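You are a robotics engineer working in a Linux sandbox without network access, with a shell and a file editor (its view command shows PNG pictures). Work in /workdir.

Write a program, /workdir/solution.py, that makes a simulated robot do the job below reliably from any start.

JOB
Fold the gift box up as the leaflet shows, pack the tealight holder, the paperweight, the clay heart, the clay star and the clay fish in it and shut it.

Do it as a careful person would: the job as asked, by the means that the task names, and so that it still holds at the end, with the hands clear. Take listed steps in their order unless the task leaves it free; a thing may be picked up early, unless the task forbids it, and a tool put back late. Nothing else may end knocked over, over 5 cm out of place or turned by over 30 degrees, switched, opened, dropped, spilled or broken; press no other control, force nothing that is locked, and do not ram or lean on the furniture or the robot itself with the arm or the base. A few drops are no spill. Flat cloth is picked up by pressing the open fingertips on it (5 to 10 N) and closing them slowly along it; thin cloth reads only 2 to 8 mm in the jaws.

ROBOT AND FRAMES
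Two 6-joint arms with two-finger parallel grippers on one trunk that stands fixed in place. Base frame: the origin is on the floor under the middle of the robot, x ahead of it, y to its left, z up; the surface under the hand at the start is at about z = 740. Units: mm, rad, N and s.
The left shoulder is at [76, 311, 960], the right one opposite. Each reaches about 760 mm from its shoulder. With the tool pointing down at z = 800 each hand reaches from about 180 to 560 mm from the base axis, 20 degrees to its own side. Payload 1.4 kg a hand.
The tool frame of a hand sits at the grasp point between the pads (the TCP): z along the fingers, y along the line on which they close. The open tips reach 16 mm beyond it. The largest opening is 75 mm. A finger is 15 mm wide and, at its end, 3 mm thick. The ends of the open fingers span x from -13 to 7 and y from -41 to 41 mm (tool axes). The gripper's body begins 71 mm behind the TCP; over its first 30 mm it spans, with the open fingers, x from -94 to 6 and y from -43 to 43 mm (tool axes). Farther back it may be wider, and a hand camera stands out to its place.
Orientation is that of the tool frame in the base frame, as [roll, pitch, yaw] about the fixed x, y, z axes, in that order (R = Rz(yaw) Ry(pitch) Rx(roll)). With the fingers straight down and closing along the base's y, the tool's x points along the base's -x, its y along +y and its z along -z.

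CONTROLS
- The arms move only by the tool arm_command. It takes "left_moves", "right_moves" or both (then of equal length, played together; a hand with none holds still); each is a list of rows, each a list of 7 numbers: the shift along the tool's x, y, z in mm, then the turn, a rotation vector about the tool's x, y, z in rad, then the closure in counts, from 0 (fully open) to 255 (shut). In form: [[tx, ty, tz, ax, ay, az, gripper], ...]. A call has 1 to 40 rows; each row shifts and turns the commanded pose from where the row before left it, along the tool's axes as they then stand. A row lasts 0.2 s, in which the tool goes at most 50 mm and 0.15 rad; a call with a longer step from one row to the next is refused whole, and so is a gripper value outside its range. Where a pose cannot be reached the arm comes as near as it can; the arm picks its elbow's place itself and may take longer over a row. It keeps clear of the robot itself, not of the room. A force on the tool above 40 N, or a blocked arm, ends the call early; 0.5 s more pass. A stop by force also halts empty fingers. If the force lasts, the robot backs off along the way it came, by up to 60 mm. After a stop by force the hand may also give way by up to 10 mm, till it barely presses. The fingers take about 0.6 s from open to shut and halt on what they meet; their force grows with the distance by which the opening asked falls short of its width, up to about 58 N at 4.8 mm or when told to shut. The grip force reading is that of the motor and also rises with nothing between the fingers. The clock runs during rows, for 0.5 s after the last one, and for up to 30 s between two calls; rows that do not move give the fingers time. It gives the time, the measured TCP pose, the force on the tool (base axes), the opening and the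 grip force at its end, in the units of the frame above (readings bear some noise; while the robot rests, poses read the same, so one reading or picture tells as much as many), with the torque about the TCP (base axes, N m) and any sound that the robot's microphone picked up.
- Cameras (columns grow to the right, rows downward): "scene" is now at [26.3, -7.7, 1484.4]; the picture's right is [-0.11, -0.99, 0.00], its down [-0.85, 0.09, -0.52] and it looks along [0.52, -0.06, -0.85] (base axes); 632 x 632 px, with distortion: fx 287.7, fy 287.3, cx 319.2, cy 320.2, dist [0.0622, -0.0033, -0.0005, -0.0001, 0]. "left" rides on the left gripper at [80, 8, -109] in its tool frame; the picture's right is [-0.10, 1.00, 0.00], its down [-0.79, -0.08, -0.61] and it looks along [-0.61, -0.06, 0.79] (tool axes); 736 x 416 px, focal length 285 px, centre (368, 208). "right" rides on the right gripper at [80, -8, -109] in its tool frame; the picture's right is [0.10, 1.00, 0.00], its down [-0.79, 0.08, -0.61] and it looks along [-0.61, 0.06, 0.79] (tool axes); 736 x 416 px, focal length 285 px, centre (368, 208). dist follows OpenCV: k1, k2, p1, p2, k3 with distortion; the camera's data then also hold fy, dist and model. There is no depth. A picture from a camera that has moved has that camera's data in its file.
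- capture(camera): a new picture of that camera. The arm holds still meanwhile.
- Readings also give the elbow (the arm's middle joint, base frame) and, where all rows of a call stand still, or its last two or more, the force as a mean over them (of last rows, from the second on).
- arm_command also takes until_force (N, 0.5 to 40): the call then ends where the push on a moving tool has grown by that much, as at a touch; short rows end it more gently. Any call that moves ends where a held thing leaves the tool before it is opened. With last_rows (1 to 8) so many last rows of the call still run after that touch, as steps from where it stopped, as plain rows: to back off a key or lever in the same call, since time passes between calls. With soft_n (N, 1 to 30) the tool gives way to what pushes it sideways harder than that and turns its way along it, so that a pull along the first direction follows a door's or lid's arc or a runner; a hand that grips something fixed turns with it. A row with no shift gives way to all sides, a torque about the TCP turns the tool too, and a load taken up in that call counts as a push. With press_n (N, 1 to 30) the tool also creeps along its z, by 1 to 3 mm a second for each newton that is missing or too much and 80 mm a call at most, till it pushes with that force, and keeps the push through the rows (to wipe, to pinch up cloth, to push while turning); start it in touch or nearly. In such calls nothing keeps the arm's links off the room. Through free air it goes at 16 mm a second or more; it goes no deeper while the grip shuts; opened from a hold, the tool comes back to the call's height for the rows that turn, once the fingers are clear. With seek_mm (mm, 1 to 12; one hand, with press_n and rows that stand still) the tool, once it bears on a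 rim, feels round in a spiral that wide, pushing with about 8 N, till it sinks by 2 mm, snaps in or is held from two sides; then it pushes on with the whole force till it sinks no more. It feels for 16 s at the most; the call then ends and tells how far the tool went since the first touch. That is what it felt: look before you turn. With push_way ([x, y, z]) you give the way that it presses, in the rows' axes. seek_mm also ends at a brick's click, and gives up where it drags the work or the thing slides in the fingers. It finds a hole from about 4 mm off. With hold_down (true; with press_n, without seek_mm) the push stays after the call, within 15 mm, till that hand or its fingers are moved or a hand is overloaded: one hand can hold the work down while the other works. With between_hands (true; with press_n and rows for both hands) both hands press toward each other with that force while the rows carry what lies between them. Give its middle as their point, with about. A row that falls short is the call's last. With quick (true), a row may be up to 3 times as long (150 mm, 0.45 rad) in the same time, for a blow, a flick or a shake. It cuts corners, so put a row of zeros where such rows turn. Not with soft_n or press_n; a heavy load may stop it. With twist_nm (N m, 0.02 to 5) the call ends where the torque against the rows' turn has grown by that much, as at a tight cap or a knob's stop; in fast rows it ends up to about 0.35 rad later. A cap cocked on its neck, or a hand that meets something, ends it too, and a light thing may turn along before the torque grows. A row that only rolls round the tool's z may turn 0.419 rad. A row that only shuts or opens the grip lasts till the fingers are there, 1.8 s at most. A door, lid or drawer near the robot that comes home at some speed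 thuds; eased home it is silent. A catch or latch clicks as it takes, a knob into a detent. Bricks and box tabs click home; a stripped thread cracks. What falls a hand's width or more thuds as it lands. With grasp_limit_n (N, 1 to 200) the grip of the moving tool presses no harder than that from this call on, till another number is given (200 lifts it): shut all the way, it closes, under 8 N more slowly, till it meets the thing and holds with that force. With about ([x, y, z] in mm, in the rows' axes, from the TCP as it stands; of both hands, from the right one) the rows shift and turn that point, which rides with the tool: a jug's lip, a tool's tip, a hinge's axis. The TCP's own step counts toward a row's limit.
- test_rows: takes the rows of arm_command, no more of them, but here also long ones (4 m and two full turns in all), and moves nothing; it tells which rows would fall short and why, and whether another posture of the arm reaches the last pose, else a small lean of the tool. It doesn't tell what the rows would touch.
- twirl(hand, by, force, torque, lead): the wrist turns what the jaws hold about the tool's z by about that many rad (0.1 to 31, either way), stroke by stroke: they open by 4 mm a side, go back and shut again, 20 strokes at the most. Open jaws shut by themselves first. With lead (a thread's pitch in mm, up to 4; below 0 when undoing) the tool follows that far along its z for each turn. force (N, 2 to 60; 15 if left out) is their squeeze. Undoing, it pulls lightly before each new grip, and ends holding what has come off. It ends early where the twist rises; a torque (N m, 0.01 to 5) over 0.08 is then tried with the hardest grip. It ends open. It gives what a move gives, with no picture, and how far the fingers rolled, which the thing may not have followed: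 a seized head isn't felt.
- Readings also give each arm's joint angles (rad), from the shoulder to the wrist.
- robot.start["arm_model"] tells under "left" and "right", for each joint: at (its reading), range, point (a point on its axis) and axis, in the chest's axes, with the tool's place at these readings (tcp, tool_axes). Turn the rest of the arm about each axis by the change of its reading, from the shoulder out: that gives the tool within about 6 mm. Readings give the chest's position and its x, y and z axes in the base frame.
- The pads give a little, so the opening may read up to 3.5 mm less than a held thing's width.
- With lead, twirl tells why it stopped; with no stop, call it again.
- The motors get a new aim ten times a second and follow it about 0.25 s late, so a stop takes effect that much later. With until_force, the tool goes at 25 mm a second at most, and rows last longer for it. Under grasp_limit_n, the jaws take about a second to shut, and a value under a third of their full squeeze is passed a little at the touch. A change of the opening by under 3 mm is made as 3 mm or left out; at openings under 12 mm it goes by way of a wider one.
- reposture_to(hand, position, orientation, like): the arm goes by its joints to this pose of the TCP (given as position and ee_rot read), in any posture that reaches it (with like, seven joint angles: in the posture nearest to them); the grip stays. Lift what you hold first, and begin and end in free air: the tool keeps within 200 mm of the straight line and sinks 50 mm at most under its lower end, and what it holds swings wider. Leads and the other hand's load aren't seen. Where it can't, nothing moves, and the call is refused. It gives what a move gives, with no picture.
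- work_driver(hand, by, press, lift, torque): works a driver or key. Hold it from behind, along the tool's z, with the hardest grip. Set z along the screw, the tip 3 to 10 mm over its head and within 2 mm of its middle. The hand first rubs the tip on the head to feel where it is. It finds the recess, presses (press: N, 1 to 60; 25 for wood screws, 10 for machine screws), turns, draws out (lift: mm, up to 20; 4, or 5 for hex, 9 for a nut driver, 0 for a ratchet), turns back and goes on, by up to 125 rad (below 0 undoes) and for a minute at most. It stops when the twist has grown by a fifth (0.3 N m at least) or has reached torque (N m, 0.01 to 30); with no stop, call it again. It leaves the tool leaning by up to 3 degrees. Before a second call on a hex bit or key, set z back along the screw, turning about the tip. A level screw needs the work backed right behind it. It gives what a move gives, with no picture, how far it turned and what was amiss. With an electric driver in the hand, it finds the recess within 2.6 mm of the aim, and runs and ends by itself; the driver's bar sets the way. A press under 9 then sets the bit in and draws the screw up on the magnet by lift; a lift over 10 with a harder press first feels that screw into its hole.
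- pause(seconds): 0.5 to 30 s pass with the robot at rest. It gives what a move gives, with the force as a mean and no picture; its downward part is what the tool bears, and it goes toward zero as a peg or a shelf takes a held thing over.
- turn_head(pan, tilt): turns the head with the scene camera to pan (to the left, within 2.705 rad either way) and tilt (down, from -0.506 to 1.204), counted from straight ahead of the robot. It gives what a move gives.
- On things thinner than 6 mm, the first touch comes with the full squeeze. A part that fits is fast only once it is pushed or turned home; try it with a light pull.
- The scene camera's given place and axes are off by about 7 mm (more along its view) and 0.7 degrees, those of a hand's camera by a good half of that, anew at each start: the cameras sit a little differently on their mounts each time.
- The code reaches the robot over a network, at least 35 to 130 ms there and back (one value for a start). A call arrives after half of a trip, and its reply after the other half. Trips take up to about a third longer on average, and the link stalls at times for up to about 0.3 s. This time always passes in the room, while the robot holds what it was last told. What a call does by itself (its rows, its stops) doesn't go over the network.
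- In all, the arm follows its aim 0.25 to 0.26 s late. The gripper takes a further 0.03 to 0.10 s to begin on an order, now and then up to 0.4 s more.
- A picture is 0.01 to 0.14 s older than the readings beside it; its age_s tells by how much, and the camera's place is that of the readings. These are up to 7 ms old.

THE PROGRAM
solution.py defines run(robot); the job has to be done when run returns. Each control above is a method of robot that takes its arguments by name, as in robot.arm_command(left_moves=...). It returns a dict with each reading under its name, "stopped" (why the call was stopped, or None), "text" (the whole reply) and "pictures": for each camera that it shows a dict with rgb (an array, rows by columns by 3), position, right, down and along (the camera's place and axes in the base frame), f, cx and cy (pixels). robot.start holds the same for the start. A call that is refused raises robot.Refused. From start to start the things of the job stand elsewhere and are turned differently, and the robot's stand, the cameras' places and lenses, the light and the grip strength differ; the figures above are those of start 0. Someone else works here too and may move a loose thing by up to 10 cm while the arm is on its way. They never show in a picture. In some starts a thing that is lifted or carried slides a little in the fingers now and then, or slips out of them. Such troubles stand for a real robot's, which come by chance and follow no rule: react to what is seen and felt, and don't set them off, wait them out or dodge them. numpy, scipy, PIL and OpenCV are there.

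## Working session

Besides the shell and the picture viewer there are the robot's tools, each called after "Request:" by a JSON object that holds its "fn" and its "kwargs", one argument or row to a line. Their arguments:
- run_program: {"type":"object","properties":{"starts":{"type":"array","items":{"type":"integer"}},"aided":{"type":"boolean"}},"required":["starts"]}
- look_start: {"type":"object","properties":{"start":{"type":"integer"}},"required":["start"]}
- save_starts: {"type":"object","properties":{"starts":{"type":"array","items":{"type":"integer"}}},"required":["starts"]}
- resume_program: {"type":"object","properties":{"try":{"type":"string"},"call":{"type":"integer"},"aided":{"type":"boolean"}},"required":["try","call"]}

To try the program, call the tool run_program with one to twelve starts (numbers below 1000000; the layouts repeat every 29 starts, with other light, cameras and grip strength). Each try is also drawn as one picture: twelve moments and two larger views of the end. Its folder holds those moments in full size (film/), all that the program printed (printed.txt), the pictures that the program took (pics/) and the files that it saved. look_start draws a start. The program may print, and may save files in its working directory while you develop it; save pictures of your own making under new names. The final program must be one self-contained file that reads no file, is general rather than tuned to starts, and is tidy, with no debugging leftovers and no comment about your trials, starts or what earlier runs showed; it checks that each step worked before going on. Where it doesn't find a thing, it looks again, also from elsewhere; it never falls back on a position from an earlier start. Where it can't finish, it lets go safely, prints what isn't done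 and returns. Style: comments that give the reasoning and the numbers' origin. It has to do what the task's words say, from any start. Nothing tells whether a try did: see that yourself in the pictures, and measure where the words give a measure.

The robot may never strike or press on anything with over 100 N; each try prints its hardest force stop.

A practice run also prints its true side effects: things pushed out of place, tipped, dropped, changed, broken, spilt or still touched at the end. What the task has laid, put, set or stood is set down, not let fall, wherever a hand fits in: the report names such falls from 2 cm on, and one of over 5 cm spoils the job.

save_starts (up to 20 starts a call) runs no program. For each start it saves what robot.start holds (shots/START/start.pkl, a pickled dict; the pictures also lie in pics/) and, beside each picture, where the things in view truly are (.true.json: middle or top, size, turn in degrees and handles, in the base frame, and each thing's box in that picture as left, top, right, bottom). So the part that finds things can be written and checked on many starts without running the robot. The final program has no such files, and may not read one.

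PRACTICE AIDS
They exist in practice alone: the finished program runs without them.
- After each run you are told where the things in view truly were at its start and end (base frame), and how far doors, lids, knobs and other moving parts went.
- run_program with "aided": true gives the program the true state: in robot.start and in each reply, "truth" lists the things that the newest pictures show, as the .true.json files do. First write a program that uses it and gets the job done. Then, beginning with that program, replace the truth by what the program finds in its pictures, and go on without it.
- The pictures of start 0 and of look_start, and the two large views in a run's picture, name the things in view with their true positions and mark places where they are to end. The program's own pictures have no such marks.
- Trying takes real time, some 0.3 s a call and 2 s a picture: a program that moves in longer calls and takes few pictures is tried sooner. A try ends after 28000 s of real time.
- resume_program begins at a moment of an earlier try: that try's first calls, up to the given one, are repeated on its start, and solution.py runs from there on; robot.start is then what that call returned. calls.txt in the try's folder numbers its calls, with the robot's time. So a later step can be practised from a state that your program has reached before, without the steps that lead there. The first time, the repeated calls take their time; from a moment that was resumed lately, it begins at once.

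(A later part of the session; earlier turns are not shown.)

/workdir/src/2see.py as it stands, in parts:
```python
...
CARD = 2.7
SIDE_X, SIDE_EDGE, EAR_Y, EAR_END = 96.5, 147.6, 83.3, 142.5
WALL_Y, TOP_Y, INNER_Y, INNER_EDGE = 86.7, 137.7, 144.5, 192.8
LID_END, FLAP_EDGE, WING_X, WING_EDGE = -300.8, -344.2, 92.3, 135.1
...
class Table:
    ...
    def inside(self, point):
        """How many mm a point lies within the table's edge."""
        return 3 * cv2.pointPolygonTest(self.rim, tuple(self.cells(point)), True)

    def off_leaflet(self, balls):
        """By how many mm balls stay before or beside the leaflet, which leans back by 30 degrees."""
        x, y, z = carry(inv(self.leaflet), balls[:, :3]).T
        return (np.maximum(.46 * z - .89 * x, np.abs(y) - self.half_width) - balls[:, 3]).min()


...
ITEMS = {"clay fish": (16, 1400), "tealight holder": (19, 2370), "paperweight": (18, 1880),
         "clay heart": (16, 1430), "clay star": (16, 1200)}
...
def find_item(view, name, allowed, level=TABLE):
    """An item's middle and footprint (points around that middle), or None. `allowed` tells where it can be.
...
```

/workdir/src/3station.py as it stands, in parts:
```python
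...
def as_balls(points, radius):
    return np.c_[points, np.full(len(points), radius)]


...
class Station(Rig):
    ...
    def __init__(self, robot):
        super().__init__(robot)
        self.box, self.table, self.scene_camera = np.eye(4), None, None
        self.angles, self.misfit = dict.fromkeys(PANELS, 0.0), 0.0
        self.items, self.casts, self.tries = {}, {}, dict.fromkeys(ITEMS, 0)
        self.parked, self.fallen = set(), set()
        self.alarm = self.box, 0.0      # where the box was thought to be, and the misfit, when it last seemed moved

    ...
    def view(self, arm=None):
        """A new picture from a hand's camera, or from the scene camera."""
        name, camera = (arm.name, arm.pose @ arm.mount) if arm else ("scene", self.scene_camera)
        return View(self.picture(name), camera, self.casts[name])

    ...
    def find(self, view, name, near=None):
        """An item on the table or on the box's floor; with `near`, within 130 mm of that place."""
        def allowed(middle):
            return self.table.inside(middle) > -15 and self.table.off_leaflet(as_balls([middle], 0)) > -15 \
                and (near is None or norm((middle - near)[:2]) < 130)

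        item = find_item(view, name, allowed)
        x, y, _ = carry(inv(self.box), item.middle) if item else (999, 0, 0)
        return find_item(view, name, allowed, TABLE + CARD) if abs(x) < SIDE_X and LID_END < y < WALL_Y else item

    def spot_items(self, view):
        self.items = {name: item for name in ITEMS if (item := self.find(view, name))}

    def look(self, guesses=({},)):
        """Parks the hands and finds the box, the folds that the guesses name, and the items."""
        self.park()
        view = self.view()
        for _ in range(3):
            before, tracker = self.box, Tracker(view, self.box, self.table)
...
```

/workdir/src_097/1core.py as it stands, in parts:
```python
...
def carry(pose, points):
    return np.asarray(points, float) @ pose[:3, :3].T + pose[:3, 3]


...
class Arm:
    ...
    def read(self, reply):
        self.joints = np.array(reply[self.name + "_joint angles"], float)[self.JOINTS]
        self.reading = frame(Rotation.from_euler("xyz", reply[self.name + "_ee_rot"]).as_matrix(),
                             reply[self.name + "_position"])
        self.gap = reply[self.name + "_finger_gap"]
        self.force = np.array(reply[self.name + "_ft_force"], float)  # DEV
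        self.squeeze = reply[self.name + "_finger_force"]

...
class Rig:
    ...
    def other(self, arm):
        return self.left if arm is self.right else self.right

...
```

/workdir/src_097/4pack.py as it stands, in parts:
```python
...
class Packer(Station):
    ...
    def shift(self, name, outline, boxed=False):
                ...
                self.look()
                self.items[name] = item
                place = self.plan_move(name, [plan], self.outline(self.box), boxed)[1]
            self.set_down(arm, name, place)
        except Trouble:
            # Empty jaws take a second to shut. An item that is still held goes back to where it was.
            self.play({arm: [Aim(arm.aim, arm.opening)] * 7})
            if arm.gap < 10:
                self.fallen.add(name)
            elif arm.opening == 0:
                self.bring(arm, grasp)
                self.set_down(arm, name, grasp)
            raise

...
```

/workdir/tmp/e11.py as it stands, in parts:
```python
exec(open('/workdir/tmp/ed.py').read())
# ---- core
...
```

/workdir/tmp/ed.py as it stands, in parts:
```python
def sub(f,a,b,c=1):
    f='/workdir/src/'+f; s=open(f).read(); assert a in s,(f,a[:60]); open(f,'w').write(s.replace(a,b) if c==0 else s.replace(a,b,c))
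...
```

```bash
cd /workdir && cat src/2see.py && cat tmp/rp.py
```

```text
# ------------------------------------------------------------------ the box

# Box frame: origin under the middle of the floor, y toward the double front wall,
# x toward the far side. All sizes are measured on the flat blank.
CARD = 2.7
SIDE_X, SIDE_EDGE, EAR_Y, EAR_END = 96.5, 147.6, 83.3, 142.5
WALL_Y, TOP_Y, INNER_Y, INNER_EDGE = 86.7, 137.7, 144.5, 192.8
LID_END, FLAP_EDGE, WING_X, WING_EDGE = -300.8, -344.2, 92.3, 135.1

HALF_OUTLINE = [
    [(0, INNER_EDGE), (38, INNER_EDGE)], [(40, 195.8), (69, 195.8)], [(71, INNER_EDGE), (91, INNER_EDGE), (93.8, 145)],
    [(99, EAR_END), (135.6, EAR_END), (145.7, 122.4), (145.7, 84)], [(SIDE_EDGE, 83), (SIDE_EDGE, -83)],
    [(145.7, -84), (145.7, -122.4), (135.6, -EAR_END), (104, -EAR_END)],
    [(109.9, -152), (124, -170), (WING_EDGE, -191.6), (WING_EDGE, -278), (92.7, -294.9)],
    [(87.3, -302), (75.7, FLAP_EDGE), (0, FLAP_EDGE)], [(36, 77.1), (73, 77.1), (73, 81.5), (36, 81.5), (36, 77.1)]]


def blank_outline():
    """Points every 4 mm along the flat blank's outline and slots, with their outward normals."""
    points, normals = [], []
    for line in HALF_OUTLINE:
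        for a, b in zip(np.array(line[:-1], float), np.array(line[1:], float)):
            length = norm(b - a)
            along, count = (b - a) / length, int((length - 3) // 4)
            for i in range(count):
                x, y = a + along * (2 + (i + .5) / count * (length - 4))
                points += [(x, y, CARD), (-x, y, CARD)]
                normals += [(-along[1], along[0], 0), (along[1], along[0], 0)]
    return np.array(points), np.array(normals)


OUTLINE, OUTWARD = blank_outline()


def shift_between(a, b):
    """How far the blank's outline moves from one pose to another."""
    return np.abs(carry(inv(a) @ b, OUTLINE) - OUTLINE).max()


# A panel: what it hangs on, the middle of its crease, the way it extends when flat, and its corners.
Panel = namedtuple("Panel", "parent hinge out corners")


def panel_table():
    def strip(parent, y, half, end, end_half):
        return Panel(parent, (0, y), (0, np.sign(y)), [(-half, y), (half, y), (end_half, end), (-end_half, end)])

    panels = {"front": strip("floor", WALL_Y, 96, TOP_Y, 96), "top": strip("front", TOP_Y, 96, INNER_Y, 94),
              "inner": strip("top", INNER_Y, 93.8, INNER_EDGE, 91), "back": strip("floor", -WALL_Y, 96, -TOP_Y, 96),
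              "lid": strip("back", -TOP_Y, WING_X, LID_END, WING_X),
              "flap": strip("lid", LID_END, 87.3, FLAP_EDGE, 75.7)}
    for name, sx in (("far", 1), ("near", -1)):
        panels[name + " side"] = Panel("floor", (sx * SIDE_X, 0), (sx, 0), np.array(
            [(SIDE_X, -EAR_Y), (SIDE_EDGE, -EAR_Y), (SIDE_EDGE, EAR_Y), (SIDE_X, EAR_Y)]) * [sx, 1])
        panels[name + " wing"] = Panel("lid", (sx * WING_X, -235), (sx, 0), np.array(
            [(WING_X, -142), (109.9, -152), (124, -170), (WING_EDGE, -191.6), (WING_EDGE, -278),
             (WING_X, -295)]) * [sx, 1])
        for end, sy in (("front", 1), ("back", -1)):
            panels[f"{name} {end} ear"] = Panel(name + " side", (sx * 122, sy * EAR_Y), (0, sy), np.array(
                [(99, EAR_Y), (145.7, EAR_Y), (145.7, 122.4), (135.6, EAR_END), (99, EAR_END)]) * [sx, sy])
    panels["floor"] = Panel(None, (0, 0), (0, 0),
                            [(-SIDE_X, -WALL_Y), (SIDE_X, -WALL_Y), (SIDE_X, WALL_Y), (-SIDE_X, WALL_Y)])
    return {name: Panel(parent, np.r_[hinge, CARD / 2], np.r_[out, 0.], np.c_[corners, np.full(len(corners), CARD / 2)])
            for name, (parent, hinge, out, corners) in panels.items()}


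PANELS = panel_table()


def panel_pose(name, angles):
    """What the folds (degrees, by panel) do to a panel's points, in the box frame."""
    parent, hinge, out, _ = PANELS[name]
    if parent is None:
        return np.eye(4)
    axes = turn(np.radians(angles[name]) * np.cross(out, UP))
    return panel_pose(parent, angles) @ frame(axes, hinge - axes @ hinge)


def length_of(name):
    panel = PANELS[name]
    return ((panel.corners - panel.hinge) @ panel.out).max()


def underside(name, reach, along=0.0, **angles):
    """A point on a panel's outer face, `reach` from its crease and `along` it; the way that the panel
    extends; and the way into it. Panels that are not named lie flat."""
    panel, pose = PANELS[name], panel_pose(name, {**dict.fromkeys(PANELS, 0), **angles})
    point = panel.hinge * [1, 1, 0] + reach * panel.out + along * np.abs(np.cross(panel.out, UP))
    return carry(pose, point), pose[:3, :3] @ panel.out, pose[:3, 2]


def rims(angles):
    """Points every 12 mm along the rims of all panels."""
    corners = [carry(panel_pose(name, angles), panel.corners) for name, panel in PANELS.items()]
    return np.vstack([np.linspace(a, b, int(norm(b - a) / 12) + 2)
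                      for c in corners for a, b in zip(c, np.roll(c, 1, 0))])


# ----------------------------------------------------------------- pictures

# A tint is the logarithms of red and of blue over green. Light and camera shift all tints by up to 0.15,
# so they are counted from the table's, which is CAST on average.
CAST = np.array([-.145, .123])
TINTS = {"table": (0, 0), "card": (.3, -.44), "clay fish": (-.2, .19), "tealight holder": (.16, -.17),
         "paperweight": (-.19, -.43), "clay heart": (.82, -.35), "clay star": (.27, -.83)}


class View:
    """A picture, its lens, the pose of its camera (columns: right, down, along) and the table's tint in it."""

    def __init__(self, picture, camera=None, cast=CAST):
        self.picture = picture
        axes = np.column_stack([picture[key] for key in ("right", "down", "along")])
        self.camera = frame(turn(turn_of(axes)), picture["position"]) if camera is None else camera
        self.rgb = cv2.GaussianBlur(picture["rgb"].astype(np.float32), (0, 0), .7)
        red, blue = cv2.split(self.rgb[..., ::2] * np.exp(CAST - cast).astype(np.float32))
        # With the cast taken out, brown card is warm and the blue table cold.
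        self.warmth = (red - blue) / (red + blue + 60)
        self.brown = red - .6 * blue
        green = self.rgb[..., 1]
        self.tint = np.log((self.rgb[..., ::2] + 6) / (green[..., None] + 6))
        nearest = norm((self.tint - cast)[..., None, :] - np.array(list(TINTS.values())), axis=-1).argmin(-1)
        self.shows = {name: nearest == i for i, name in enumerate(TINTS)}
        # The black hands have the tint of the white holder.
        self.shows["tealight holder"] &= green > .6 * np.median(green[self.warmth <= max(-.06, self.warmth.min())])
        self.card, self.table = self.shows["card"], self.shows["table"]

    def pixels(self, points, camera=None):
        camera, lens = self.camera if camera is None else camera, self.picture
        d = (points - camera[:3, 3]) @ camera[:3, :3]
        depth = np.maximum(d[..., 2], 1)
        x, y = d[..., 0] / depth, d[..., 1] / depth
        if "dist" in lens:
            k1, k2, p1, p2, k3 = lens["dist"]
            r = np.minimum(x * x + y * y, 4)
            grow = 1 + r * (k1 + r * (k2 + r * k3))
            x, y = (x * grow + 2 * p1 * x * y + p2 * (r + 2 * x * x),
                    y * grow + 2 * p2 * x * y + p1 * (r + 2 * y * y))
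        return np.stack([lens["f"] * x + lens["cx"], lens.get("fy", lens["f"]) * y + lens["cy"]], -1) - .5

    def normals(self, points, along, outward, camera=None):
        """Pixels of edge points and the edges' outward normals in the picture."""
        at = self.pixels(points, camera)
        tangent = self.pixels(points + along, camera) - at
        normal = unit(np.c_[tangent[:, 1], -tangent[:, 0]] + 1e-9)
        side = np.sum(normal * (self.pixels(points + outward, camera) - at), 1)
        return at, normal * np.where(side < 0, -1, 1)[:, None]


def sample(image, pixels):
    """The image at these pixels (rows by columns by 2); NaN outside it."""
    pixels = np.clip(pixels, -9, 9999).astype(np.float32)
    return cv2.remap(image, pixels[..., 0], pixels[..., 1], cv2.INTER_LINEAR, borderValue=(np.nan,) * 3)


def peak(values, index):
    """The fraction of a step by which each row's true peak lies beside index."""
    rows = np.arange(len(index))
    a, b, c = values[rows, index - 1], values[rows, index], values[rows, index + 1]
    return np.clip(.5 * (a - c) / np.minimum(a - 2 * b + c, -1e-6), -1, 1)


def outline_edges(view, camera, reach):
    """Where card meets table within reach (pixels) of the outline, for a camera pose in the box frame."""
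    at, normal = view.normals(OUTLINE, np.cross([0, 0, 1], OUTWARD), OUTWARD, camera)
    steps = np.arange(-reach - 3, reach + 3.1, .5)
    line = at[:, None] + normal[:, None] * steps[:, None]
    warmth, brown = sample(view.warmth, line), sample(view.brown, line)
    inside, outside = warmth[:, :-12], np.minimum(warmth[:, 12:], warmth[:, 9:-3])
    slope, steps = np.nan_to_num(brown[:, 4:-8] - brown[:, 8:-4]), steps[6:-6]
    score = slope * (inside > .03) * (outside < 0) * (inside - outside > .13) * (1 - .3 * np.abs(steps) / reach)
    best = np.clip(score.argmax(1), 1, len(steps) - 2)
    return at + normal * (steps[best] + .5 * peak(slope, best))[:, None], normal, score.max(1) > 6


def fit_outline(view, camera, reaches):
    """The camera's pose in the box frame from the flat blank's outline.
    Returns it with its 6 x 6 weight, the number of edge points that agree and their scatter."""
    scale = np.array([30, 30, 30, .1, .1, .1])
    for reach in reaches:
        edges, normal, found = outline_edges(view, camera, reach)
        if found.sum() < 30:
            return camera, None, 0, 9.0
        fit = least_squares(lambda x: np.r_[np.sum((view.pixels(OUTLINE[found], camera @ small(x)) - edges[found])
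                                                   * normal[found], 1), x / scale],
                            np.zeros(6), loss="cauchy", f_scale=max(.5, reach / 6), x_scale=scale, max_nfev=15)
        camera = camera @ small(fit.x)
    good = fit.fun[:-6][np.abs(fit.fun[:-6]) < 1.2]
    return camera, fit.jac.T @ fit.jac, len(good), float(np.sqrt(np.mean(good ** 2))) if len(good) else 9.0


def search_outline(view, camera, degrees):
    """The camera's pose in the box frame when it may be turned by that many degrees from the one given."""
    inside, outside = (np.nan_to_num(cv2.GaussianBlur(m.astype(np.float32), (0, 0), 3))
                       for m in (view.warmth > .06, view.warmth < -.06))
    grid = np.radians(np.arange(-degrees, degrees + .1, 1.5))
    tries = [camera @ frame(turn([a, b, c])) for a in grid for b in grid for c in grid[::2]]
    a, b = (np.array([view.pixels(OUTLINE[::3] + d * OUTWARD[::3], c) for c in tries]) for d in (-7, 7))
    score = np.nan_to_num(sample(inside, a) * sample(outside, b)).sum(1)
    fits = [fit_outline(view, tries[i], (20, 12, 6, 3, 3)) for i in np.argsort(-score)[:12:3]]
    return max(fits, key=lambda fit: fit[2] / (fit[3] + .15))


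def table_tints(view, camera):
    """The table's tints just outside the flat blank, for a camera pose in the box frame."""
    at = view.pixels(OUTLINE + 12 * OUTWARD, camera)[:, None]
    return sample(view.tint, at)[sample(view.warmth, at) < -.02]


def table_map(view, image, xs, ys, z=TABLE):
    """The image laid onto the level z: rows along xs, columns along ys."""
    x, y = np.meshgrid(xs, ys, indexing="ij")
    return sample(image, view.pixels(np.stack([x, y, np.full_like(x, z)], -1)))


def balanced(picture):
    """A view of the flat blank whose cast is not known yet. It is the one that explains most of the
    surface before the robot as table and as card."""
    view = View(picture)
    tints = table_map(view, view.tint, np.arange(250, 650, 8), np.arange(-400, 400, 8)).reshape(-1, 2)
    casts = CAST + list(product(np.arange(-.2, .21, .01), repeat=2))
    table, card = (np.sum(cdist(casts + TINTS[name], tints) < .05, 1) for name in ("table", "card"))
    return View(picture, cast=casts[((table + 1) * (card + 1)).argmax()])


def find_blank(view):
    """The flat blank's pose by the scene camera's given pose, and that camera's true pose beside it."""
    cell = 4.0
    xs, ys = np.arange(-200, 1200, cell), np.arange(-800, 900, cell)
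    warmth = np.nan_to_num(table_map(view, view.warmth, xs, ys))
    level = np.clip(warmth / .08, -1, 1).astype(np.float32)
    best, half = (-np.inf,), 100
    for yaw in np.radians(np.arange(-180, 180, 3)):
        pattern = np.zeros((2 * half + 1,) * 2, np.float32)
        for offset, value in ((-20, 1), (-7, 1), (7, -1), (20, -1)):
            cells = np.round((OUTLINE + offset * OUTWARD) @ turn([0, 0, yaw]).T / cell).astype(int) + half
            np.add.at(pattern, (cells[:, 0], cells[:, 1]), value)
        _, score, _, (column, row) = cv2.minMaxLoc(cv2.matchTemplate(level, pattern, cv2.TM_CCORR))
        best = max(best, (score, xs[row + half], ys[column + half], yaw))
    camera, _, count, scatter = fit_outline(view, inv(on_table(*best[1:])) @ view.camera, (8, 5, 3, 3))
    if count < 200 or scatter > .5:
        return None
    seen = view.camera @ inv(camera)
    box = on_table(seen[0, 3], seen[1, 3], yaw_of(seen))
    return box, box @ camera


def finger_outline(gap):
    """Points and directions along both fingertips' outlines, as a hand camera sees them."""
    corners = np.array([(TIP_FRONT, 6.0, -3.5), (TIP_FRONT, TIP_THICK, TIP_Z), (TIP_FRONT, 0, TIP_Z),
                        (TIP_BACK, 0, TIP_Z + .2), (-27.7, 0, -13.4)]) + [0, gap / 2, 0]
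    shares = (np.linspace(.05, .9, 14), np.linspace(.3, .7, 5), np.linspace(.2, .8, 6), np.linspace(.1, .8, 12))
    points = np.vstack([a + np.outer(s, b - a) for a, b, s in zip(corners, corners[1:], shares)])
    along = np.vstack([np.tile(unit(b - a), (len(s), 1)) for a, b, s in zip(corners, corners[1:], shares)])
    return np.vstack([points, points * [1, -1, 1]]), np.vstack([along, along * [-1, 1, -1]])


def finger_edges(views, mount, gap):
    """The fingertips' outlines. They stand still in a hand's pictures, so the median shows them best."""
    grey = np.log(np.median([view.picture["rgb"].mean(2) for view in views], 0) + 10).astype(np.float32)
    points, along = finger_outline(gap)
    at = views[0].pixels(points, mount)
    tangent = views[0].pixels(points + along, mount) - at
    normal = unit(np.c_[-tangent[:, 1], tangent[:, 0]])
    shifts = np.stack(np.meshgrid(*[np.arange(-24, 25.)] * 2), -1).reshape(-1, 1, 2)
    steps = np.arange(-3.5, 3.6, .25)
    for finger in np.split(np.arange(len(points)), 2):
        here, out = at[finger], 1.5 * normal[finger]
        contrast = np.minimum(sample(grey, here + shifts + out) - sample(grey, here + shifts - out), .7)
        here = here + shifts[np.nan_to_num(contrast).sum(1).argmax()]
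        light = np.exp(sample(grey, here[:, None] + normal[finger][:, None] * steps[:, None]))
        rise = light[:, 4:] - light[:, :-4]
        weight = np.maximum(rise - .5 * rise.max(1, keepdims=True), 0) + 1e-9
        at[finger] = here + normal[finger] * (weight @ steps[2:-2] / weight.sum(1))[:, None]
< truncated lines 277-324 >
...    blue = cv2.morphologyEx(mapped(view.table), cv2.MORPH_OPEN, np.ones((5, 5)))
        blank = np.zeros_like(blue)
        cv2.fillConvexPoly(blank, cv2.convexHull(self.cells(carry(box, OUTLINE + 6 * OUTWARD)).astype(np.int32)), 1)
        parts = cv2.connectedComponents(blue | blank)[1]
        own = (parts == parts[blank > 0][0]) & (blue > 0)
        self.rim = cv2.convexHull(cv2.findNonZero(own.astype(np.uint8)))
        top = cv2.fillConvexPoly(np.zeros_like(blue), self.rim, 1)
        # What hides the table beyond the blank's middle, and is wider than an item, is the leaflet.
        coloured = sum(view.shows[name] for name in ITEMS if name != "tealight holder")
        items = mapped(cv2.dilate(coloured.astype(np.uint8), np.ones((3, 3))))
        hidden = top & ~(blue | blank | items) & (self.XS > box[0, 3])[:, None]
        hidden = cv2.morphologyEx(hidden, cv2.MORPH_OPEN, np.ones((1, 30)))
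        covered = cv2.dilate(cv2.morphologyEx(top & ~blue & ~blank, cv2.MORPH_OPEN, np.ones((25, 60))), np.ones((9, 9)))
        hidden &= covered
        # Only before the bare table is card sure to be card:
        # the table's wooden edge and the leaflet's drawings are brown, too.
        rows, columns = np.nonzero(cv2.erode(top, np.ones((3, 3))) & ~covered)
        at = view.pixels(np.c_[self.XS[rows], self.YS[columns], np.full(len(rows), TABLE)])
        backdrop = np.zeros(view.table.shape, np.uint8)
        backdrop[tuple(np.clip(np.round(at[:, ::-1]).astype(int), 0, np.subtract(backdrop.shape, 1)).T)] = 1
        self.backdrop = cv2.morphologyEx(backdrop, cv2.MORPH_CLOSE, np.ones((3, 3))) > 0
        # The grey floor serves as well, where the box overhangs the table's edge; the robot's shelf hides both.
        brown = cv2.dilate((view.card | self.backdrop).astype(np.uint8), np.ones((5, 5))) > 0
        shelf = view.pixels(np.array([(SHELF_X, y, SHELF_Z) for y in range(450, -451, -150)]))
        rows, columns = np.indices(brown.shape)
        self.floor = ~brown & (rows > view.pixels(box[:3, 3])[1]) & (rows < np.interp(columns, *shelf.T))
        self.bare = view
        self.leaflet, self.half_width = on_table(2000, 0, 0), 0
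        xs, ys = self.XS[hidden.argmax(0)][hidden.any(0)], self.YS[hidden.any(0)]
        if len(ys) > 50:
            # Its foot is the straight line that most of the hidden part's near border follows.
            lines = [np.polyfit(ys[[i, i + 40]], xs[[i, i + 40]], 1) for i in range(0, len(ys) - 40, 3)]
            foot = max((np.abs(np.polyval(line, ys) - xs) < 5 + 50 * min(0, .3 - abs(line[0])) for line in lines),
                       key=np.sum)
            line, middle = np.polyfit(ys[foot], xs[foot], 1), (ys[foot][0] + ys[foot][-1]) / 2
            self.leaflet = on_table(np.polyval(line, middle), middle, -np.arctan(line[0]))
            # It is an A3 sheet; what is not seen of its width may be on either side.
            self.half_width = max(np.ptp(ys[foot]) / 2, 425 - np.ptp(ys[foot]) / 2)

    def cells(self, points):
        return (np.asarray(points, float)[..., 1::-1] - [self.YS[0], self.XS[0]]) / 3

    def inside(self, point):
        """How many mm a point lies within the table's edge."""
        return 3 * cv2.pointPolygonTest(self.rim, tuple(self.cells(point)), True)

    def off_leaflet(self, balls):
        """By how many mm balls stay before or beside the leaflet, which leans back by 30 degrees."""
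        x, y, z = carry(inv(self.leaflet), balls[:, :3]).T
        return (np.maximum(.46 * z - .89 * x, np.abs(y) - self.half_width) - balls[:, 3]).min()


# The items' heights (mm) and areas (square mm), in the order of packing.
ITEMS = {"clay fish": (16, 1400), "tealight holder": (19, 2370), "paperweight": (18, 1880),
         "clay heart": (16, 1430), "clay star": (16, 1200)}
Item = namedtuple("Item", "middle footprint")


def find_item(view, name, allowed, level=TABLE):
    """An item's middle and footprint (points around that middle), or None. `allowed` tells where it can be.
    A picture shows an item's flanks too; its footprint is what its outline covers both low and high."""
    height, area = ITEMS[name]
    mask = cv2.morphologyEx(view.shows[name].astype(np.uint8), cv2.MORPH_OPEN, np.ones((3, 3)))
    mask = cv2.morphologyEx(mask, cv2.MORPH_CLOSE, np.ones((3, 3)))
    cv2.drawContours(mask, cv2.findContours(mask, cv2.RETR_EXTERNAL, cv2.CHAIN_APPROX_SIMPLE)[0], -1, 1, -1)
    xs, ys = np.arange(120, 950, 1.5), np.arange(-750, 750, 1.5)
    low, high = (table_map(view, mask.astype(np.float32), xs, ys, level + share * height) > .5 for share in (.15, .85))
    count, parts, stats, middles = cv2.connectedComponentsWithStats((low & high).astype(np.uint8))
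    ring = np.array([42 * about("z", degrees)[:, 0] for degrees in range(0, 360, 10)])
    found, ground = [], (view.table | view.card).astype(np.float32)
    for i in range(1, count):
        middle = np.array([xs[0] + 1.5 * middles[i, 1], ys[0] + 1.5 * middles[i, 0], level])
        size = stats[i, 4] * 1.5 ** 2 / area
        # A gleam on the robot may have an item's colour, but no table or card around it.
        if .35 < size < 1.6 and max(stats[i, 2:4]) * 1.5 < 85 and allowed(middle) \
                and np.nan_to_num(sample(ground, view.pixels(middle + ring)[None])).mean() > .25:
            rows, columns = np.nonzero(parts == i)
            found.append((abs(np.log(size)), i, Item(middle, np.c_[xs[rows], ys[columns]] - middle[:2])))
    return min(found)[2] if found else None


class Tracker:
    """Finds the box's pose and folds by drawing it and comparing the drawing with a picture.
    The comparison is on brownness: none on the table, much on lying card, less on standing card."""

    FINE = 3         # the drawing's pixels to one of the picture

    def __init__(self, view, box, table, hands_aside=True):
        self.view, self.backdrop = view, table.backdrop
        near = view.pixels(carry(box, [(x, y, z) for x in (-200, 200) for y in (-400, 250) for z in (0, 110)]))
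        self.corner = np.maximum(near.min(0).astype(int), 0)
        window = np.s_[self.corner[1]:int(near[:, 1].max()), self.corner[0]:int(near[:, 0].max())]
        card, blue, floor = view.card[window], view.table[window], table.floor[window]

        def scaled(image, bare):
            behind = np.where(floor, bare[window], np.median(image[window][blue]))
            return (image[window] - behind) / np.maximum(np.percentile(image[window][card], 70) - behind, .01)

        self.seen = .6 * scaled(view.brown, table.bare.brown) + .4 * scaled(view.warmth, table.bare.warmth)
        # The robot, the items and the room say nothing about the box; the blurred rim of the card does.
        # The fish's blurred rim has the table's colour.
        fish = cv2.dilate(cv2.erode(view.shows["clay fish"][window].astype(np.uint8), np.ones((3, 3))),
                          np.ones((11, 11)))
        # The floor is told by being unchanged, but a black arm before it may look just the same.
        unchanged = floor & (np.abs(view.rgb - table.bare.rgb)[window].max(2) < 25) & hands_aside
        either = cv2.morphologyEx((card | blue | unchanged).astype(np.uint8), cv2.MORPH_CLOSE, np.ones((5, 5)))
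        # Card that shows on both sides of the table's wooden edge covers that edge, too.
        plain = table.backdrop[window] | floor
        solid = cv2.morphologyEx((card & plain).astype(np.uint8), cv2.MORPH_OPEN, np.ones((5, 5)))
        across = cv2.morphologyEx(solid, cv2.MORPH_CLOSE, np.ones((15, 1))) > 0
        self.known = (either > fish) & (plain | across)
        self.fine = cv2.resize(self.seen, None, fx=self.FINE, fy=self.FINE)

    @staticmethod
    def solids(angles):
        return [carry(panel_pose(name, angles), np.vstack([panel.corners + side * CARD / 2 * UP for side in (-1, 1)]))
                for name, panel in PANELS.items()]

    def paint(self, box, angles):
        """A picture of panel numbers, and how bright each panel is likely to be."""
        labels, solids = np.zeros(self.fine.shape, np.uint8), [carry(box, solid) for solid in self.solids(angles)]
        eye, shades = self.view.camera[:3, 3], np.zeros(len(solids) + 1)
        # Seen from above, the higher panel hides the lower, and of two walls the nearer hides the farther.
        middles = np.array([solid.mean(0) for solid in solids])
        for i in np.argsort(middles[:, 2] - .04 * norm((middles - eye)[:, :2], axis=1)):
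            at = (self.view.pixels(solids[i]) - self.corner + .5) * self.FINE - .5
            cv2.fillConvexPoly(labels, cv2.convexHull(np.round(at * 16).astype(np.int32)), int(i) + 1, shift=4)
            normal = unit(solids[i][len(solids[i]) // 2] - solids[i][0])
            inner = np.sign(normal @ (eye - solids[i][0]))
            # An outer face that is turned to the robot gets no light from other card, and is the darkest.
            shades[i + 1] = .6 + .4 * np.clip(normal[2] * inner, -.3, 1) - .15 * (inner < 0 and normal[0] > .7)
        return labels, shades

    def shrink(self, drawing):
        return cv2.resize(drawing.astype(np.float32), self.seen.shape[::-1], interpolation=cv2.INTER_AREA)

    def locate(self, box, angles):
        """The pose, within 160 mm and 36 degrees of the one given, at which the box's outline matches best."""
        half, steps = 110, 4.0 * np.arange(-150, 151)
        xs, ys = box[0, 3] + steps, box[1, 3] + steps
        contrast = (self.view.card.astype(np.float32) - self.view.table) * self.backdrop
        level = np.nan_to_num(table_map(self.view, contrast, xs, ys))
        shape, (column, row) = np.zeros(self.view.card.shape, np.float32), self.corner
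        height, width = self.seen.shape
        shape[row:row + height, column:column + width] = self.shrink(self.paint(box, angles)[0] > 0)
        shape = np.nan_to_num(table_map(self.view, shape, xs[40:-40], ys[40:-40]))
        pattern, best = shape - cv2.GaussianBlur(shape, (0, 0), 4), (-np.inf,)
        for degrees in np.arange(-36, 37, 1.5):
            turned = cv2.warpAffine(pattern, cv2.getRotationMatrix2D((half, half), degrees, 1), pattern.shape)
            _, score, _, (column, row) = cv2.minMaxLoc(cv2.matchTemplate(level, turned, cv2.TM_CCORR))
            best = max(best, (score, xs[row + half], ys[column + half], yaw_of(box) + np.radians(degrees)))
        return on_table(*best[1:])

    def misses(self, box, angles, shades=None):
        """The drawing less the picture. Unless given, the panels' shades are drawn toward those seen."""
        labels, likely = self.paint(box, angles)
        if shades is None:
            on = (labels > 0) & np.kron(self.known, np.ones((self.FINE,) * 2, bool))
            count, total = (np.bincount(labels[on], w, len(likely)) for w in (None, self.fine[on]))
            shades = np.clip((total + 300 * likely) / (count + 300), likely - .2, likely + .2) * (likely > 0)
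        drawing = self.shrink(shades.astype(np.float32)[labels])
        return (cv2.GaussianBlur(drawing, (0, 0), .95) - self.seen)[self.known], shades

    def cost(self, state):
        return np.log1p((self.misses(*state)[0] / .25) ** 2).sum()

    def misfit(self, box, angles):
        """The share of the picture on and around the box that contradicts the drawing."""
        around = cv2.dilate(self.shrink(self.paint(box, angles)[0] > 0), np.ones((9, 9)))[self.known] > .5
        return np.sum(np.abs(self.misses(box, angles)[0][around]) > .55) / (around.sum() + 200)

    def refine(self, box, angles, loose):
        """Fits the pose, and the angles of the loose panels, by Gauss-Newton steps."""
        def moved(x):
            return box @ frame(turn([0, 0, x[2] / 200]), [x[0], x[1], 0]), \
                {**angles, **{name: angles[name] + 1.5 * d for name, d in zip(loose, x[3:])}}

        for _ in range(4):
            miss, shades = self.misses(box, angles)
            slope = np.array([self.misses(*moved(x), shades)[0] - self.misses(*moved(-x), shades)[0]
                              for x in np.eye(3 + len(loose))]) / 2
            weighted = slope / (1 + (miss / .25) ** 2)
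            step = np.linalg.solve(weighted @ slope.T + .01 * np.eye(len(slope)), -weighted @ miss)
            box, angles = moved(np.clip(step, -4, 4))
        return box, angles

    def fit(self, box, angles, guesses):
        """The pose and the folds that suit the picture best, whether the box has stayed or moved.
        Each guess gives the angles of some panels; the first and the last differ most."""
        folds = [{**angles, **guess} for guess in guesses]

        def settled(box):
            return self.refine(*min(((box, fold) for fold in folds), key=self.cost), list(guesses[0]))

        best = settled(box)
        for stride in (len(folds) - 1 or 1, 2):
            moved = min(((self.locate(box, fold), fold) for fold in [best[1]] + folds[::stride]), key=self.cost)
            best = min(best, settled(self.refine(*moved, [])[0]), key=self.cost)
            if self.misfit(*best) < .012:
                break
        return best
"""replay helpers for unaided runs: pictures from pics/"""
exec(open('/workdir/tmp/off.py').read())
import json
def pic(run,i,cam='scene'):
    d=glob.glob(f'/workdir/runs/{run}*')[0]; p=json.load(open(f'{d}/pics/{i:03d}_{cam}.json')); p['rgb']=cv2.imread(f'{d}/pics/{i:03d}_{cam}.png')[...,::-1].copy(); return p
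def surveyed(run):
    j=Job(R0()); view=balanced(pic(run,3)); j.box,j.scene_camera=find_blank(view)
    j.casts['scene']=np.median(table_tints(view,inv(j.box)@j.scene_camera),0)
    view=View(view.picture,j.scene_camera,j.casts['scene']); j.table=Table(view,j.box); j.spot_items(view)
    j.park=lambda *a:None; j.shot={}; j.run=run
    return j
def look(j,i,guesses=({},),box=None):
    j.picture=lambda c:pic(j.run,i)
    if box: j.box=on_table(box[0],box[1],np.radians(box[2]))
    j.reply={'time':i}; j.look(guesses)
def moved(j,i):
    j.picture=lambda c:pic(j.run,i); m=Tracker(j.view(),j.box,j.table,False).misfit(j.box,j.angles); print(' check',i,round(m,3))
def draw(j,i,name='/workdir/tmp/m.png',sc=3,angles=None):
    j.picture=lambda c:pic(j.run,i); t=Tracker(j.view(),j.box,j.table); A={**j.angles,**(angles or {})}
    labels,likely=t.paint(j.box,A); m,sh=t.misses(j.box,A); d=cv2.GaussianBlur(t.shrink(sh.astype(np.float32)[labels]),(0,0),.95)
    g=lambda a:np.repeat(np.clip(a*200+20,0,255)[...,None],3,2)
    seen=g(t.seen); seen[~t.known]*=[1,.3,.3]
    diff=g(.5+(d-t.seen)*t.known)
    h,w=t.seen.shape; c=t.corner; rgb=pic(j.run,i)['rgb'][c[1]:c[1]+h,c[0]:c[0]+w,::-1]
    im=np.vstack([np.hstack([rgb,seen]),np.hstack([g(d),diff])]).astype(np.uint8)
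    cv2.imwrite(name,cv2.resize(im,None,fx=sc,fy=sc,interpolation=cv2.INTER_NEAREST))
def up(n): return [{n:a} for a in range(0,111,5)]
def ear(j,e): s=PANELS[e].parent; return [{e:a,s:j.angles[s]} for a in range(-15,111,5)]
def edge(n): return [dict.fromkeys(("top","inner") if n=="top" else (n,),a) for a in (0,4,8,16,26,40)]
```

```bash
cd /workdir && ls runs/098_start714/pics | tail -40 | tr '\n' ' '; cat runs/098_start714/printed.txt | tail -30; cat tmp/mp.py; cat src/7main.py; sed -n 275,310p src/3station.py; sed -n 1,40p src/4pack.py
```

```text
776_right.json 776_right.png 779_right.json 779_right.png 782_right.json 782_right.png 786_left.json 786_left.png 789_left.json 789_left.png 792_left.json 792_left.png 795_left.json 795_left.png 798_left.json 798_left.png 800_scene.json 800_scene.png 803_right.json 803_right.png 806_right.json 806_right.png 809_right.json 809_right.png 812_right.json 812_right.png 815_right.json 815_right.png 820_left.json 820_left.png 823_left.json 823_left.png 826_left.json 826_left.png 829_left.json 829_left.png 832_left.json 832_left.png 834_scene.json 834_scene.png Trouble: stopped in row 14 (left hand): the held thing left the tool; the commanded pose is now the measured one
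Trouble: the clay fish is not in sight
Trouble: the clay fish is not in sight
Trouble: the clay fish is not in sight
Trouble: the clay fish is not in sight
Trouble: the clay fish is not in sight
Trouble: the clay fish is not in sight
Trouble: the clay fish is not in sight
Trouble: the clay fish is not in sight
Trouble: the clay fish is not in sight
Trouble: the clay fish is not in sight
Gave up: the clay fish is not in the box. Not done: pack the clay fish; pack the tealight holder; pack the paperweight; pack the clay heart; pack the clay star; check the packing; shut the box.
"""mp.py RUNDIR cols scale x0,y0,x1,y1 idx.. : montage of a run's pics"""
import sys, cv2, numpy as np, glob
d=glob.glob(f'/workdir/runs/{sys.argv[1]}*')[0]; cols,sc=int(sys.argv[2]),float(sys.argv[3]); x0,y0,x1,y1=map(int,sys.argv[4].split(','))
T=[]
for i in sys.argv[5:]:
    im=cv2.imread(f'{d}/pics/{int(i):03d}_scene.png')[y0:y1,x0:x1]; im=cv2.resize(im,None,fx=sc,fy=sc,interpolation=cv2.INTER_CUBIC); cv2.putText(im,i,(4,16),0,.6,(0,255,255),2); T.append(im)
while len(T)%cols: T.append(T[0]*0)
cv2.imwrite('/workdir/tmp/m.png',np.vstack([np.hstack(T[i:i+cols]) for i in range(0,len(T),cols)]))


def run(robot):
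    job = Job(robot)
    steps = job.steps()
    for index, (name, step) in enumerate(steps):
        try:
            step()
        except Exception as trouble:      # whatever the cause, the hands have to let go
            job.retreat()
            print(f"Gave up: {trouble}. Not done: " + "; ".join(name for name, _ in steps[index:]) + ".")
            return
    print("The box is folded, packed and shut.")
            guess = inv(self.box) @ arm.pose @ arm.mount
            camera, weight, count, scatter = search_outline(view, guess, 4.5 if sightings else 9)
            log(arm.name, count, round(scatter, 2), (camera[:3, 3] - guess[:3, 3]).round(1))  # DEV
            views.append(view)
            if count >= 70 and scatter < .35:
                sightings.append(Sighting(arm, self.box @ camera, weight))
                tints.extend(table_tints(view, camera))
                self.casts[arm.name] = np.median(tints, 0)
                fit_arm(arm, sightings)
        if not sightings:
            return 0
        misses = fit_arm(arm, sightings, views[0], finger_edges(views, arm.given_mount, OPEN))
        log(misses.round(1), np.degrees(arm.fix[:6]).round(1), arm.fix[6:9].round(1), arm.fix[12:15].round(1))  # DEV
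        return np.sum(misses < 3)

    def calibrate(self, arm):
        """A tour counts only if the blank has stayed where it was all the while."""
        for enough in (6, 5, 4):
            agreeing, before = self.tour(arm), self.box
            self.safely(self.park)
            self.regain()
            self.look()
            if agreeing >= enough and shift_between(before, self.box) < 6:
                self.box = before
                return
        raise Trouble(f"the {arm.name} hand's camera does not make out the blank")


# ------------------------------------------------------------------ the items

# Places on the box's floor. They keep within 79 mm of the middle across, for the lid's wings,
# and leave a lane at the front for the finger that holds the box down.
SLOTS = {"clay fish": (0, -33), "tealight holder": (-51, -42), "paperweight": (50, -42),
         "clay heart": (-50, 30), "clay star": (50, 30)}
GRIP = 20.0          # N; the items weigh about 1 N


def width_of(item, facing, aside=0):
    """The ends (mm from its middle) of what the pads meet of an item when the tool's x has that azimuth."""
    along, across = (item.footprint @ about("z", facing)[:2, :2]).T
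    across = across[np.abs(along - np.clip(aside, along.min(), along.max())) < 9]
    return across.min() - 1, across.max() + 1


def fits(x, y, spare=0):
    """Whether points on the box's floor leave room for the lid's wings and for the back ears; and for the flap,
    which comes down at y = 75, though the pictures show the star's tips up to 7 mm short."""
    return np.abs(x).max() < 85 - spare and -78 + spare < y.min() and y.max() < 67 - spare


def item_balls(item):
    return as_balls(item.middle + np.c_[item.footprint[::9], np.full(len(item.footprint[::9]), 13)], 3)


class Packer(Station):
    def obstacles(self, name=None):
        return np.vstack([self.card_balls(),
                          *(item_balls(item) for other, item in self.items.items() if other != name)])

    def grasps(self, name, arms):
        """Plans to take an item, best first. The jaws hold surest where it is narrowest; the hand leans,
        about the line on which they close, only to reach far."""
        item, plans, obstacles = self.items[name], [], self.obstacles(name)
        ends = {facing: width_of(item, facing) for facing in range(0, 360, 12)}
        narrowest = min(b - a for a, b in ends.values())
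        for arm in arms:
```

```bash
cd /workdir && python3 tmp/mp.py 098_start714 2 3 200,180,450,380 498 532; ls tmp/m.png
```

```text
tmp/m.png
```

View /workdir/tmp/m.png

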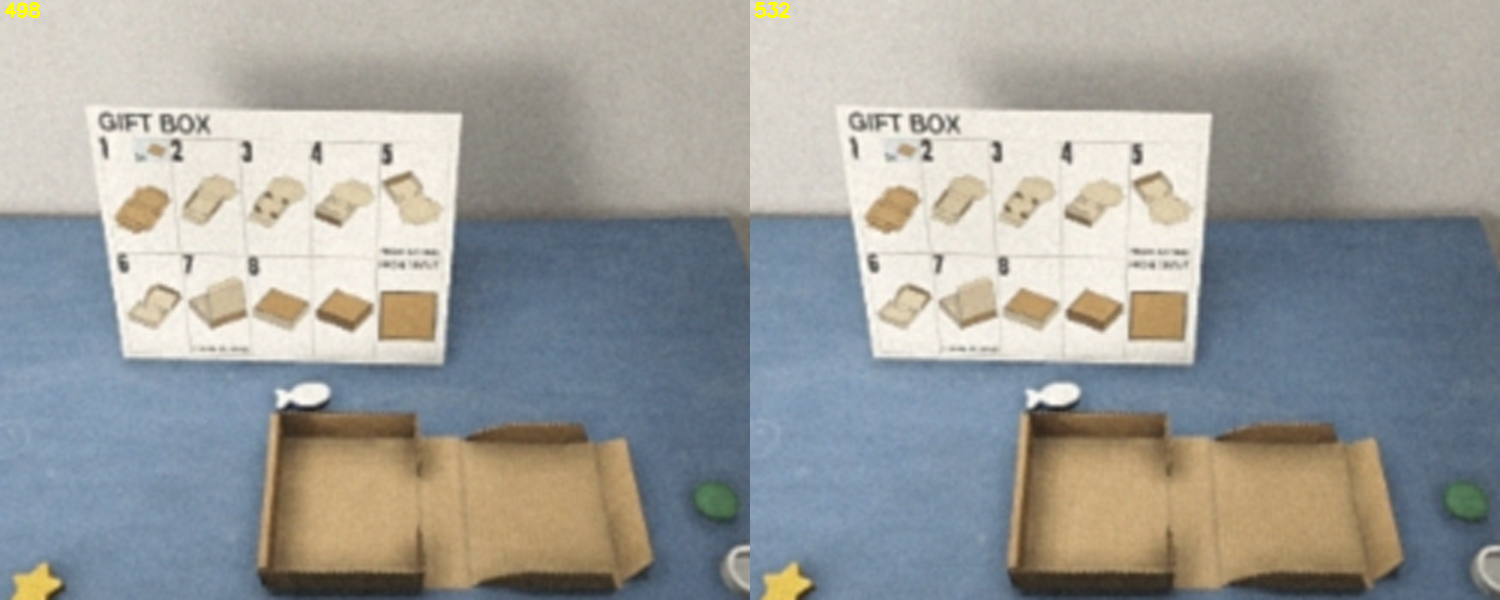

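```bash
cd /workdir && cp -r src src_098 && cat > tmp/e1.py <<'EOF'
exec(open('/workdir/tmp/ed.py').read())
sub('2see.py','''def find_item(view, name, allowed, level=TABLE):
    """An item's middle and footprint (points around that middle), or None. `allowed` tells where it can be.
    A picture shows an item's flanks too; its footprint is what its outline covers both low and high."""
    height, area = ITEMS[name]
    mask = cv2.morphologyEx(view.shows[name].astype(np.uint8), cv2.MORPH_OPEN, np.ones((3, 3)))
''','''def find_item(view, name, allowed, level=TABLE, upturned=False):
    """An item's middle and footprint (points around that middle), or None. `allowed` tells where it can be.
    A picture shows an item's flanks too; its footprint is what its outline covers both low and high.
    An upturned item shows its bare underside, which is as white as the holder."""
    height, area = ITEMS[name]
    mask, shares = (view.shows["tealight holder"], (.85, 1)) if upturned else (view.shows[name], (.15, .85))
    mask = cv2.morphologyEx(mask.astype(np.uint8), cv2.MORPH_OPEN, np.ones((3, 3)))
''')
sub('2see.py','''level + share * height) > .5 for share in (.15, .85))''','''level + share * height) > .5 for share in shares)''')
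sub('3station.py','''        self.parked, self.fallen = set(), set()
''','''        self.parked, self.fallen, self.ever_fallen = set(), set(), set()
''')
sub('3station.py','''        def allowed(middle):
            return self.table.inside(middle) > -15 and self.table.off_leaflet(as_balls([middle], 0)) > -15 \\
                and (near is None or norm((middle - near)[:2]) < 130)

        item = find_item(view, name, allowed)
        x, y, _ = carry(inv(self.box), item.middle) if item else (999, 0, 0)
        return find_item(view, name, allowed, TABLE + CARD) if abs(x) < SIDE_X and LID_END < y < WALL_Y else item
''','''        def allowed(middle):
            return self.table.inside(middle) > -15 and self.table.off_leaflet(as_balls([middle], 0)) > -15 \\
                and (near is None or norm((middle - near)[:2]) < 130) \\
                and all(norm((middle - other.middle)[:2]) > 25 for other in alike)

        alike, upturned = [], False
        item = find_item(view, name, allowed)
        # One that has fallen may have turned over. It is not to be mixed up with the other things then.
        if item is None and name in self.ever_fallen:
            alike = [other for other_name, other in self.items.items() if other_name != name]
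            alike += filter(None, [find_item(view, "tealight holder", lambda middle: True)])
            item, upturned = find_item(view, name, allowed, upturned=True), True
        x, y, _ = carry(inv(self.box), item.middle) if item else (999, 0, 0)
        on_card = abs(x) < SIDE_X and LID_END < y < WALL_Y
        return find_item(view, name, allowed, TABLE + CARD, upturned) if on_card else item
''')
sub('4pack.py','''                self.fallen.add(name)
''','''                self.fallen.add(name)
                self.ever_fallen.add(name)
''')
EOF
cat tmp/ed.py; python3 tmp/e1.py; cat src/mk.sh; cat tmp/off.py; ls runs/098_start714/pics | head -12; ls runs/098_start714/pics | grep -E '^(4[89]|5[0-3])' | tr '\n' ' '
```

```text
def sub(f,a,b,c=1):
    f='/workdir/src/'+f; s=open(f).read(); assert a in s,(f,a[:60]); open(f,'w').write(s.replace(a,b) if c==0 else s.replace(a,b,c))
def span(f,a,b,new):
    f='/workdir/src/'+f; s=open(f).read(); i=s.index(a); k=s.index(b,i) if b else len(s); open(f,'w').write(s[:i]+new+s[k:])
#!/bin/bash
# mk.sh [UPTO [RUN INDEX]]  dev build (EXP=file appends an experiment);   mk.sh final  -> clean solution.py
cd /workdir/src
if [ "$1" = final ]; then cat [1-7]*.py | grep -v '# DEV' > ../solution.py; exit; fi
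{ cat [1-6]*.py dev.py; echo "UPTO = ${1:-None}"; [ -n "$2" ] && echo "FROM = ('$2', $3)" || echo "FROM = None"; [ -n "$EXP" ] && cat ../$EXP; } > ../solution.py
exit 0
"""helpers: a Job rebuilt offline from a state file"""
import pickle, glob, sys
src = ''.join(open(f).read() for f in sorted(glob.glob('/workdir/src/[1-6]*.py'))) + open('/workdir/src/dev.py').read().replace('def print(*a): pass','')
exec(compile(src,'sol','exec'))
def log(*a): print(*a)
class R0:
    class Refused(Exception): pass
    def __init__(s): s.start=pickle.load(open(sorted(glob.glob('/workdir/shots/*/start.pkl'))[0],'rb')); s.n=0
def job(run,index):
    j=Job(R0()); load(j,run,index); return j
def lead(arm,aim):
    q=arm.solve(aim.pose,None,aim.push)[0]; w=arm.wound(q,aim.push)-q; sh=norm(arm.lasting(aim).push)/(norm(aim.push)+1e-9); a,b=arm.chain(q)[0],arm.chain(q+w)[0]
    return f"dist {norm(a[:3,3]-b[:3,3]):.0f} ang {norm(turn_of(inv(a)@b)):.2f} share {sh:.2f} lead {np.round(w*100)} q {np.round(q*10)}"
000_left.json
000_left.png
000_right.json
000_right.png
000_scene.json
000_scene.png
003_scene.json
003_scene.png
007_left.json
007_left.png
011_left.json
011_left.png
484_scene.json 484_scene.png 487_left.json 487_left.png 498_scene.json 498_scene.png 501_right.json 501_right.png 504_right.json 504_right.png 507_right.json 507_right.png 510_right.json 510_right.png 513_right.json 513_right.png 517_left.json 517_left.png 520_left.json 520_left.png 523_left.json 523_left.png 526_left.json 526_left.png 530_left.json 530_left.png 532_scene.json 532_scene.png 535_right.json 535_right.png 539_right.json 539_right.png 
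```

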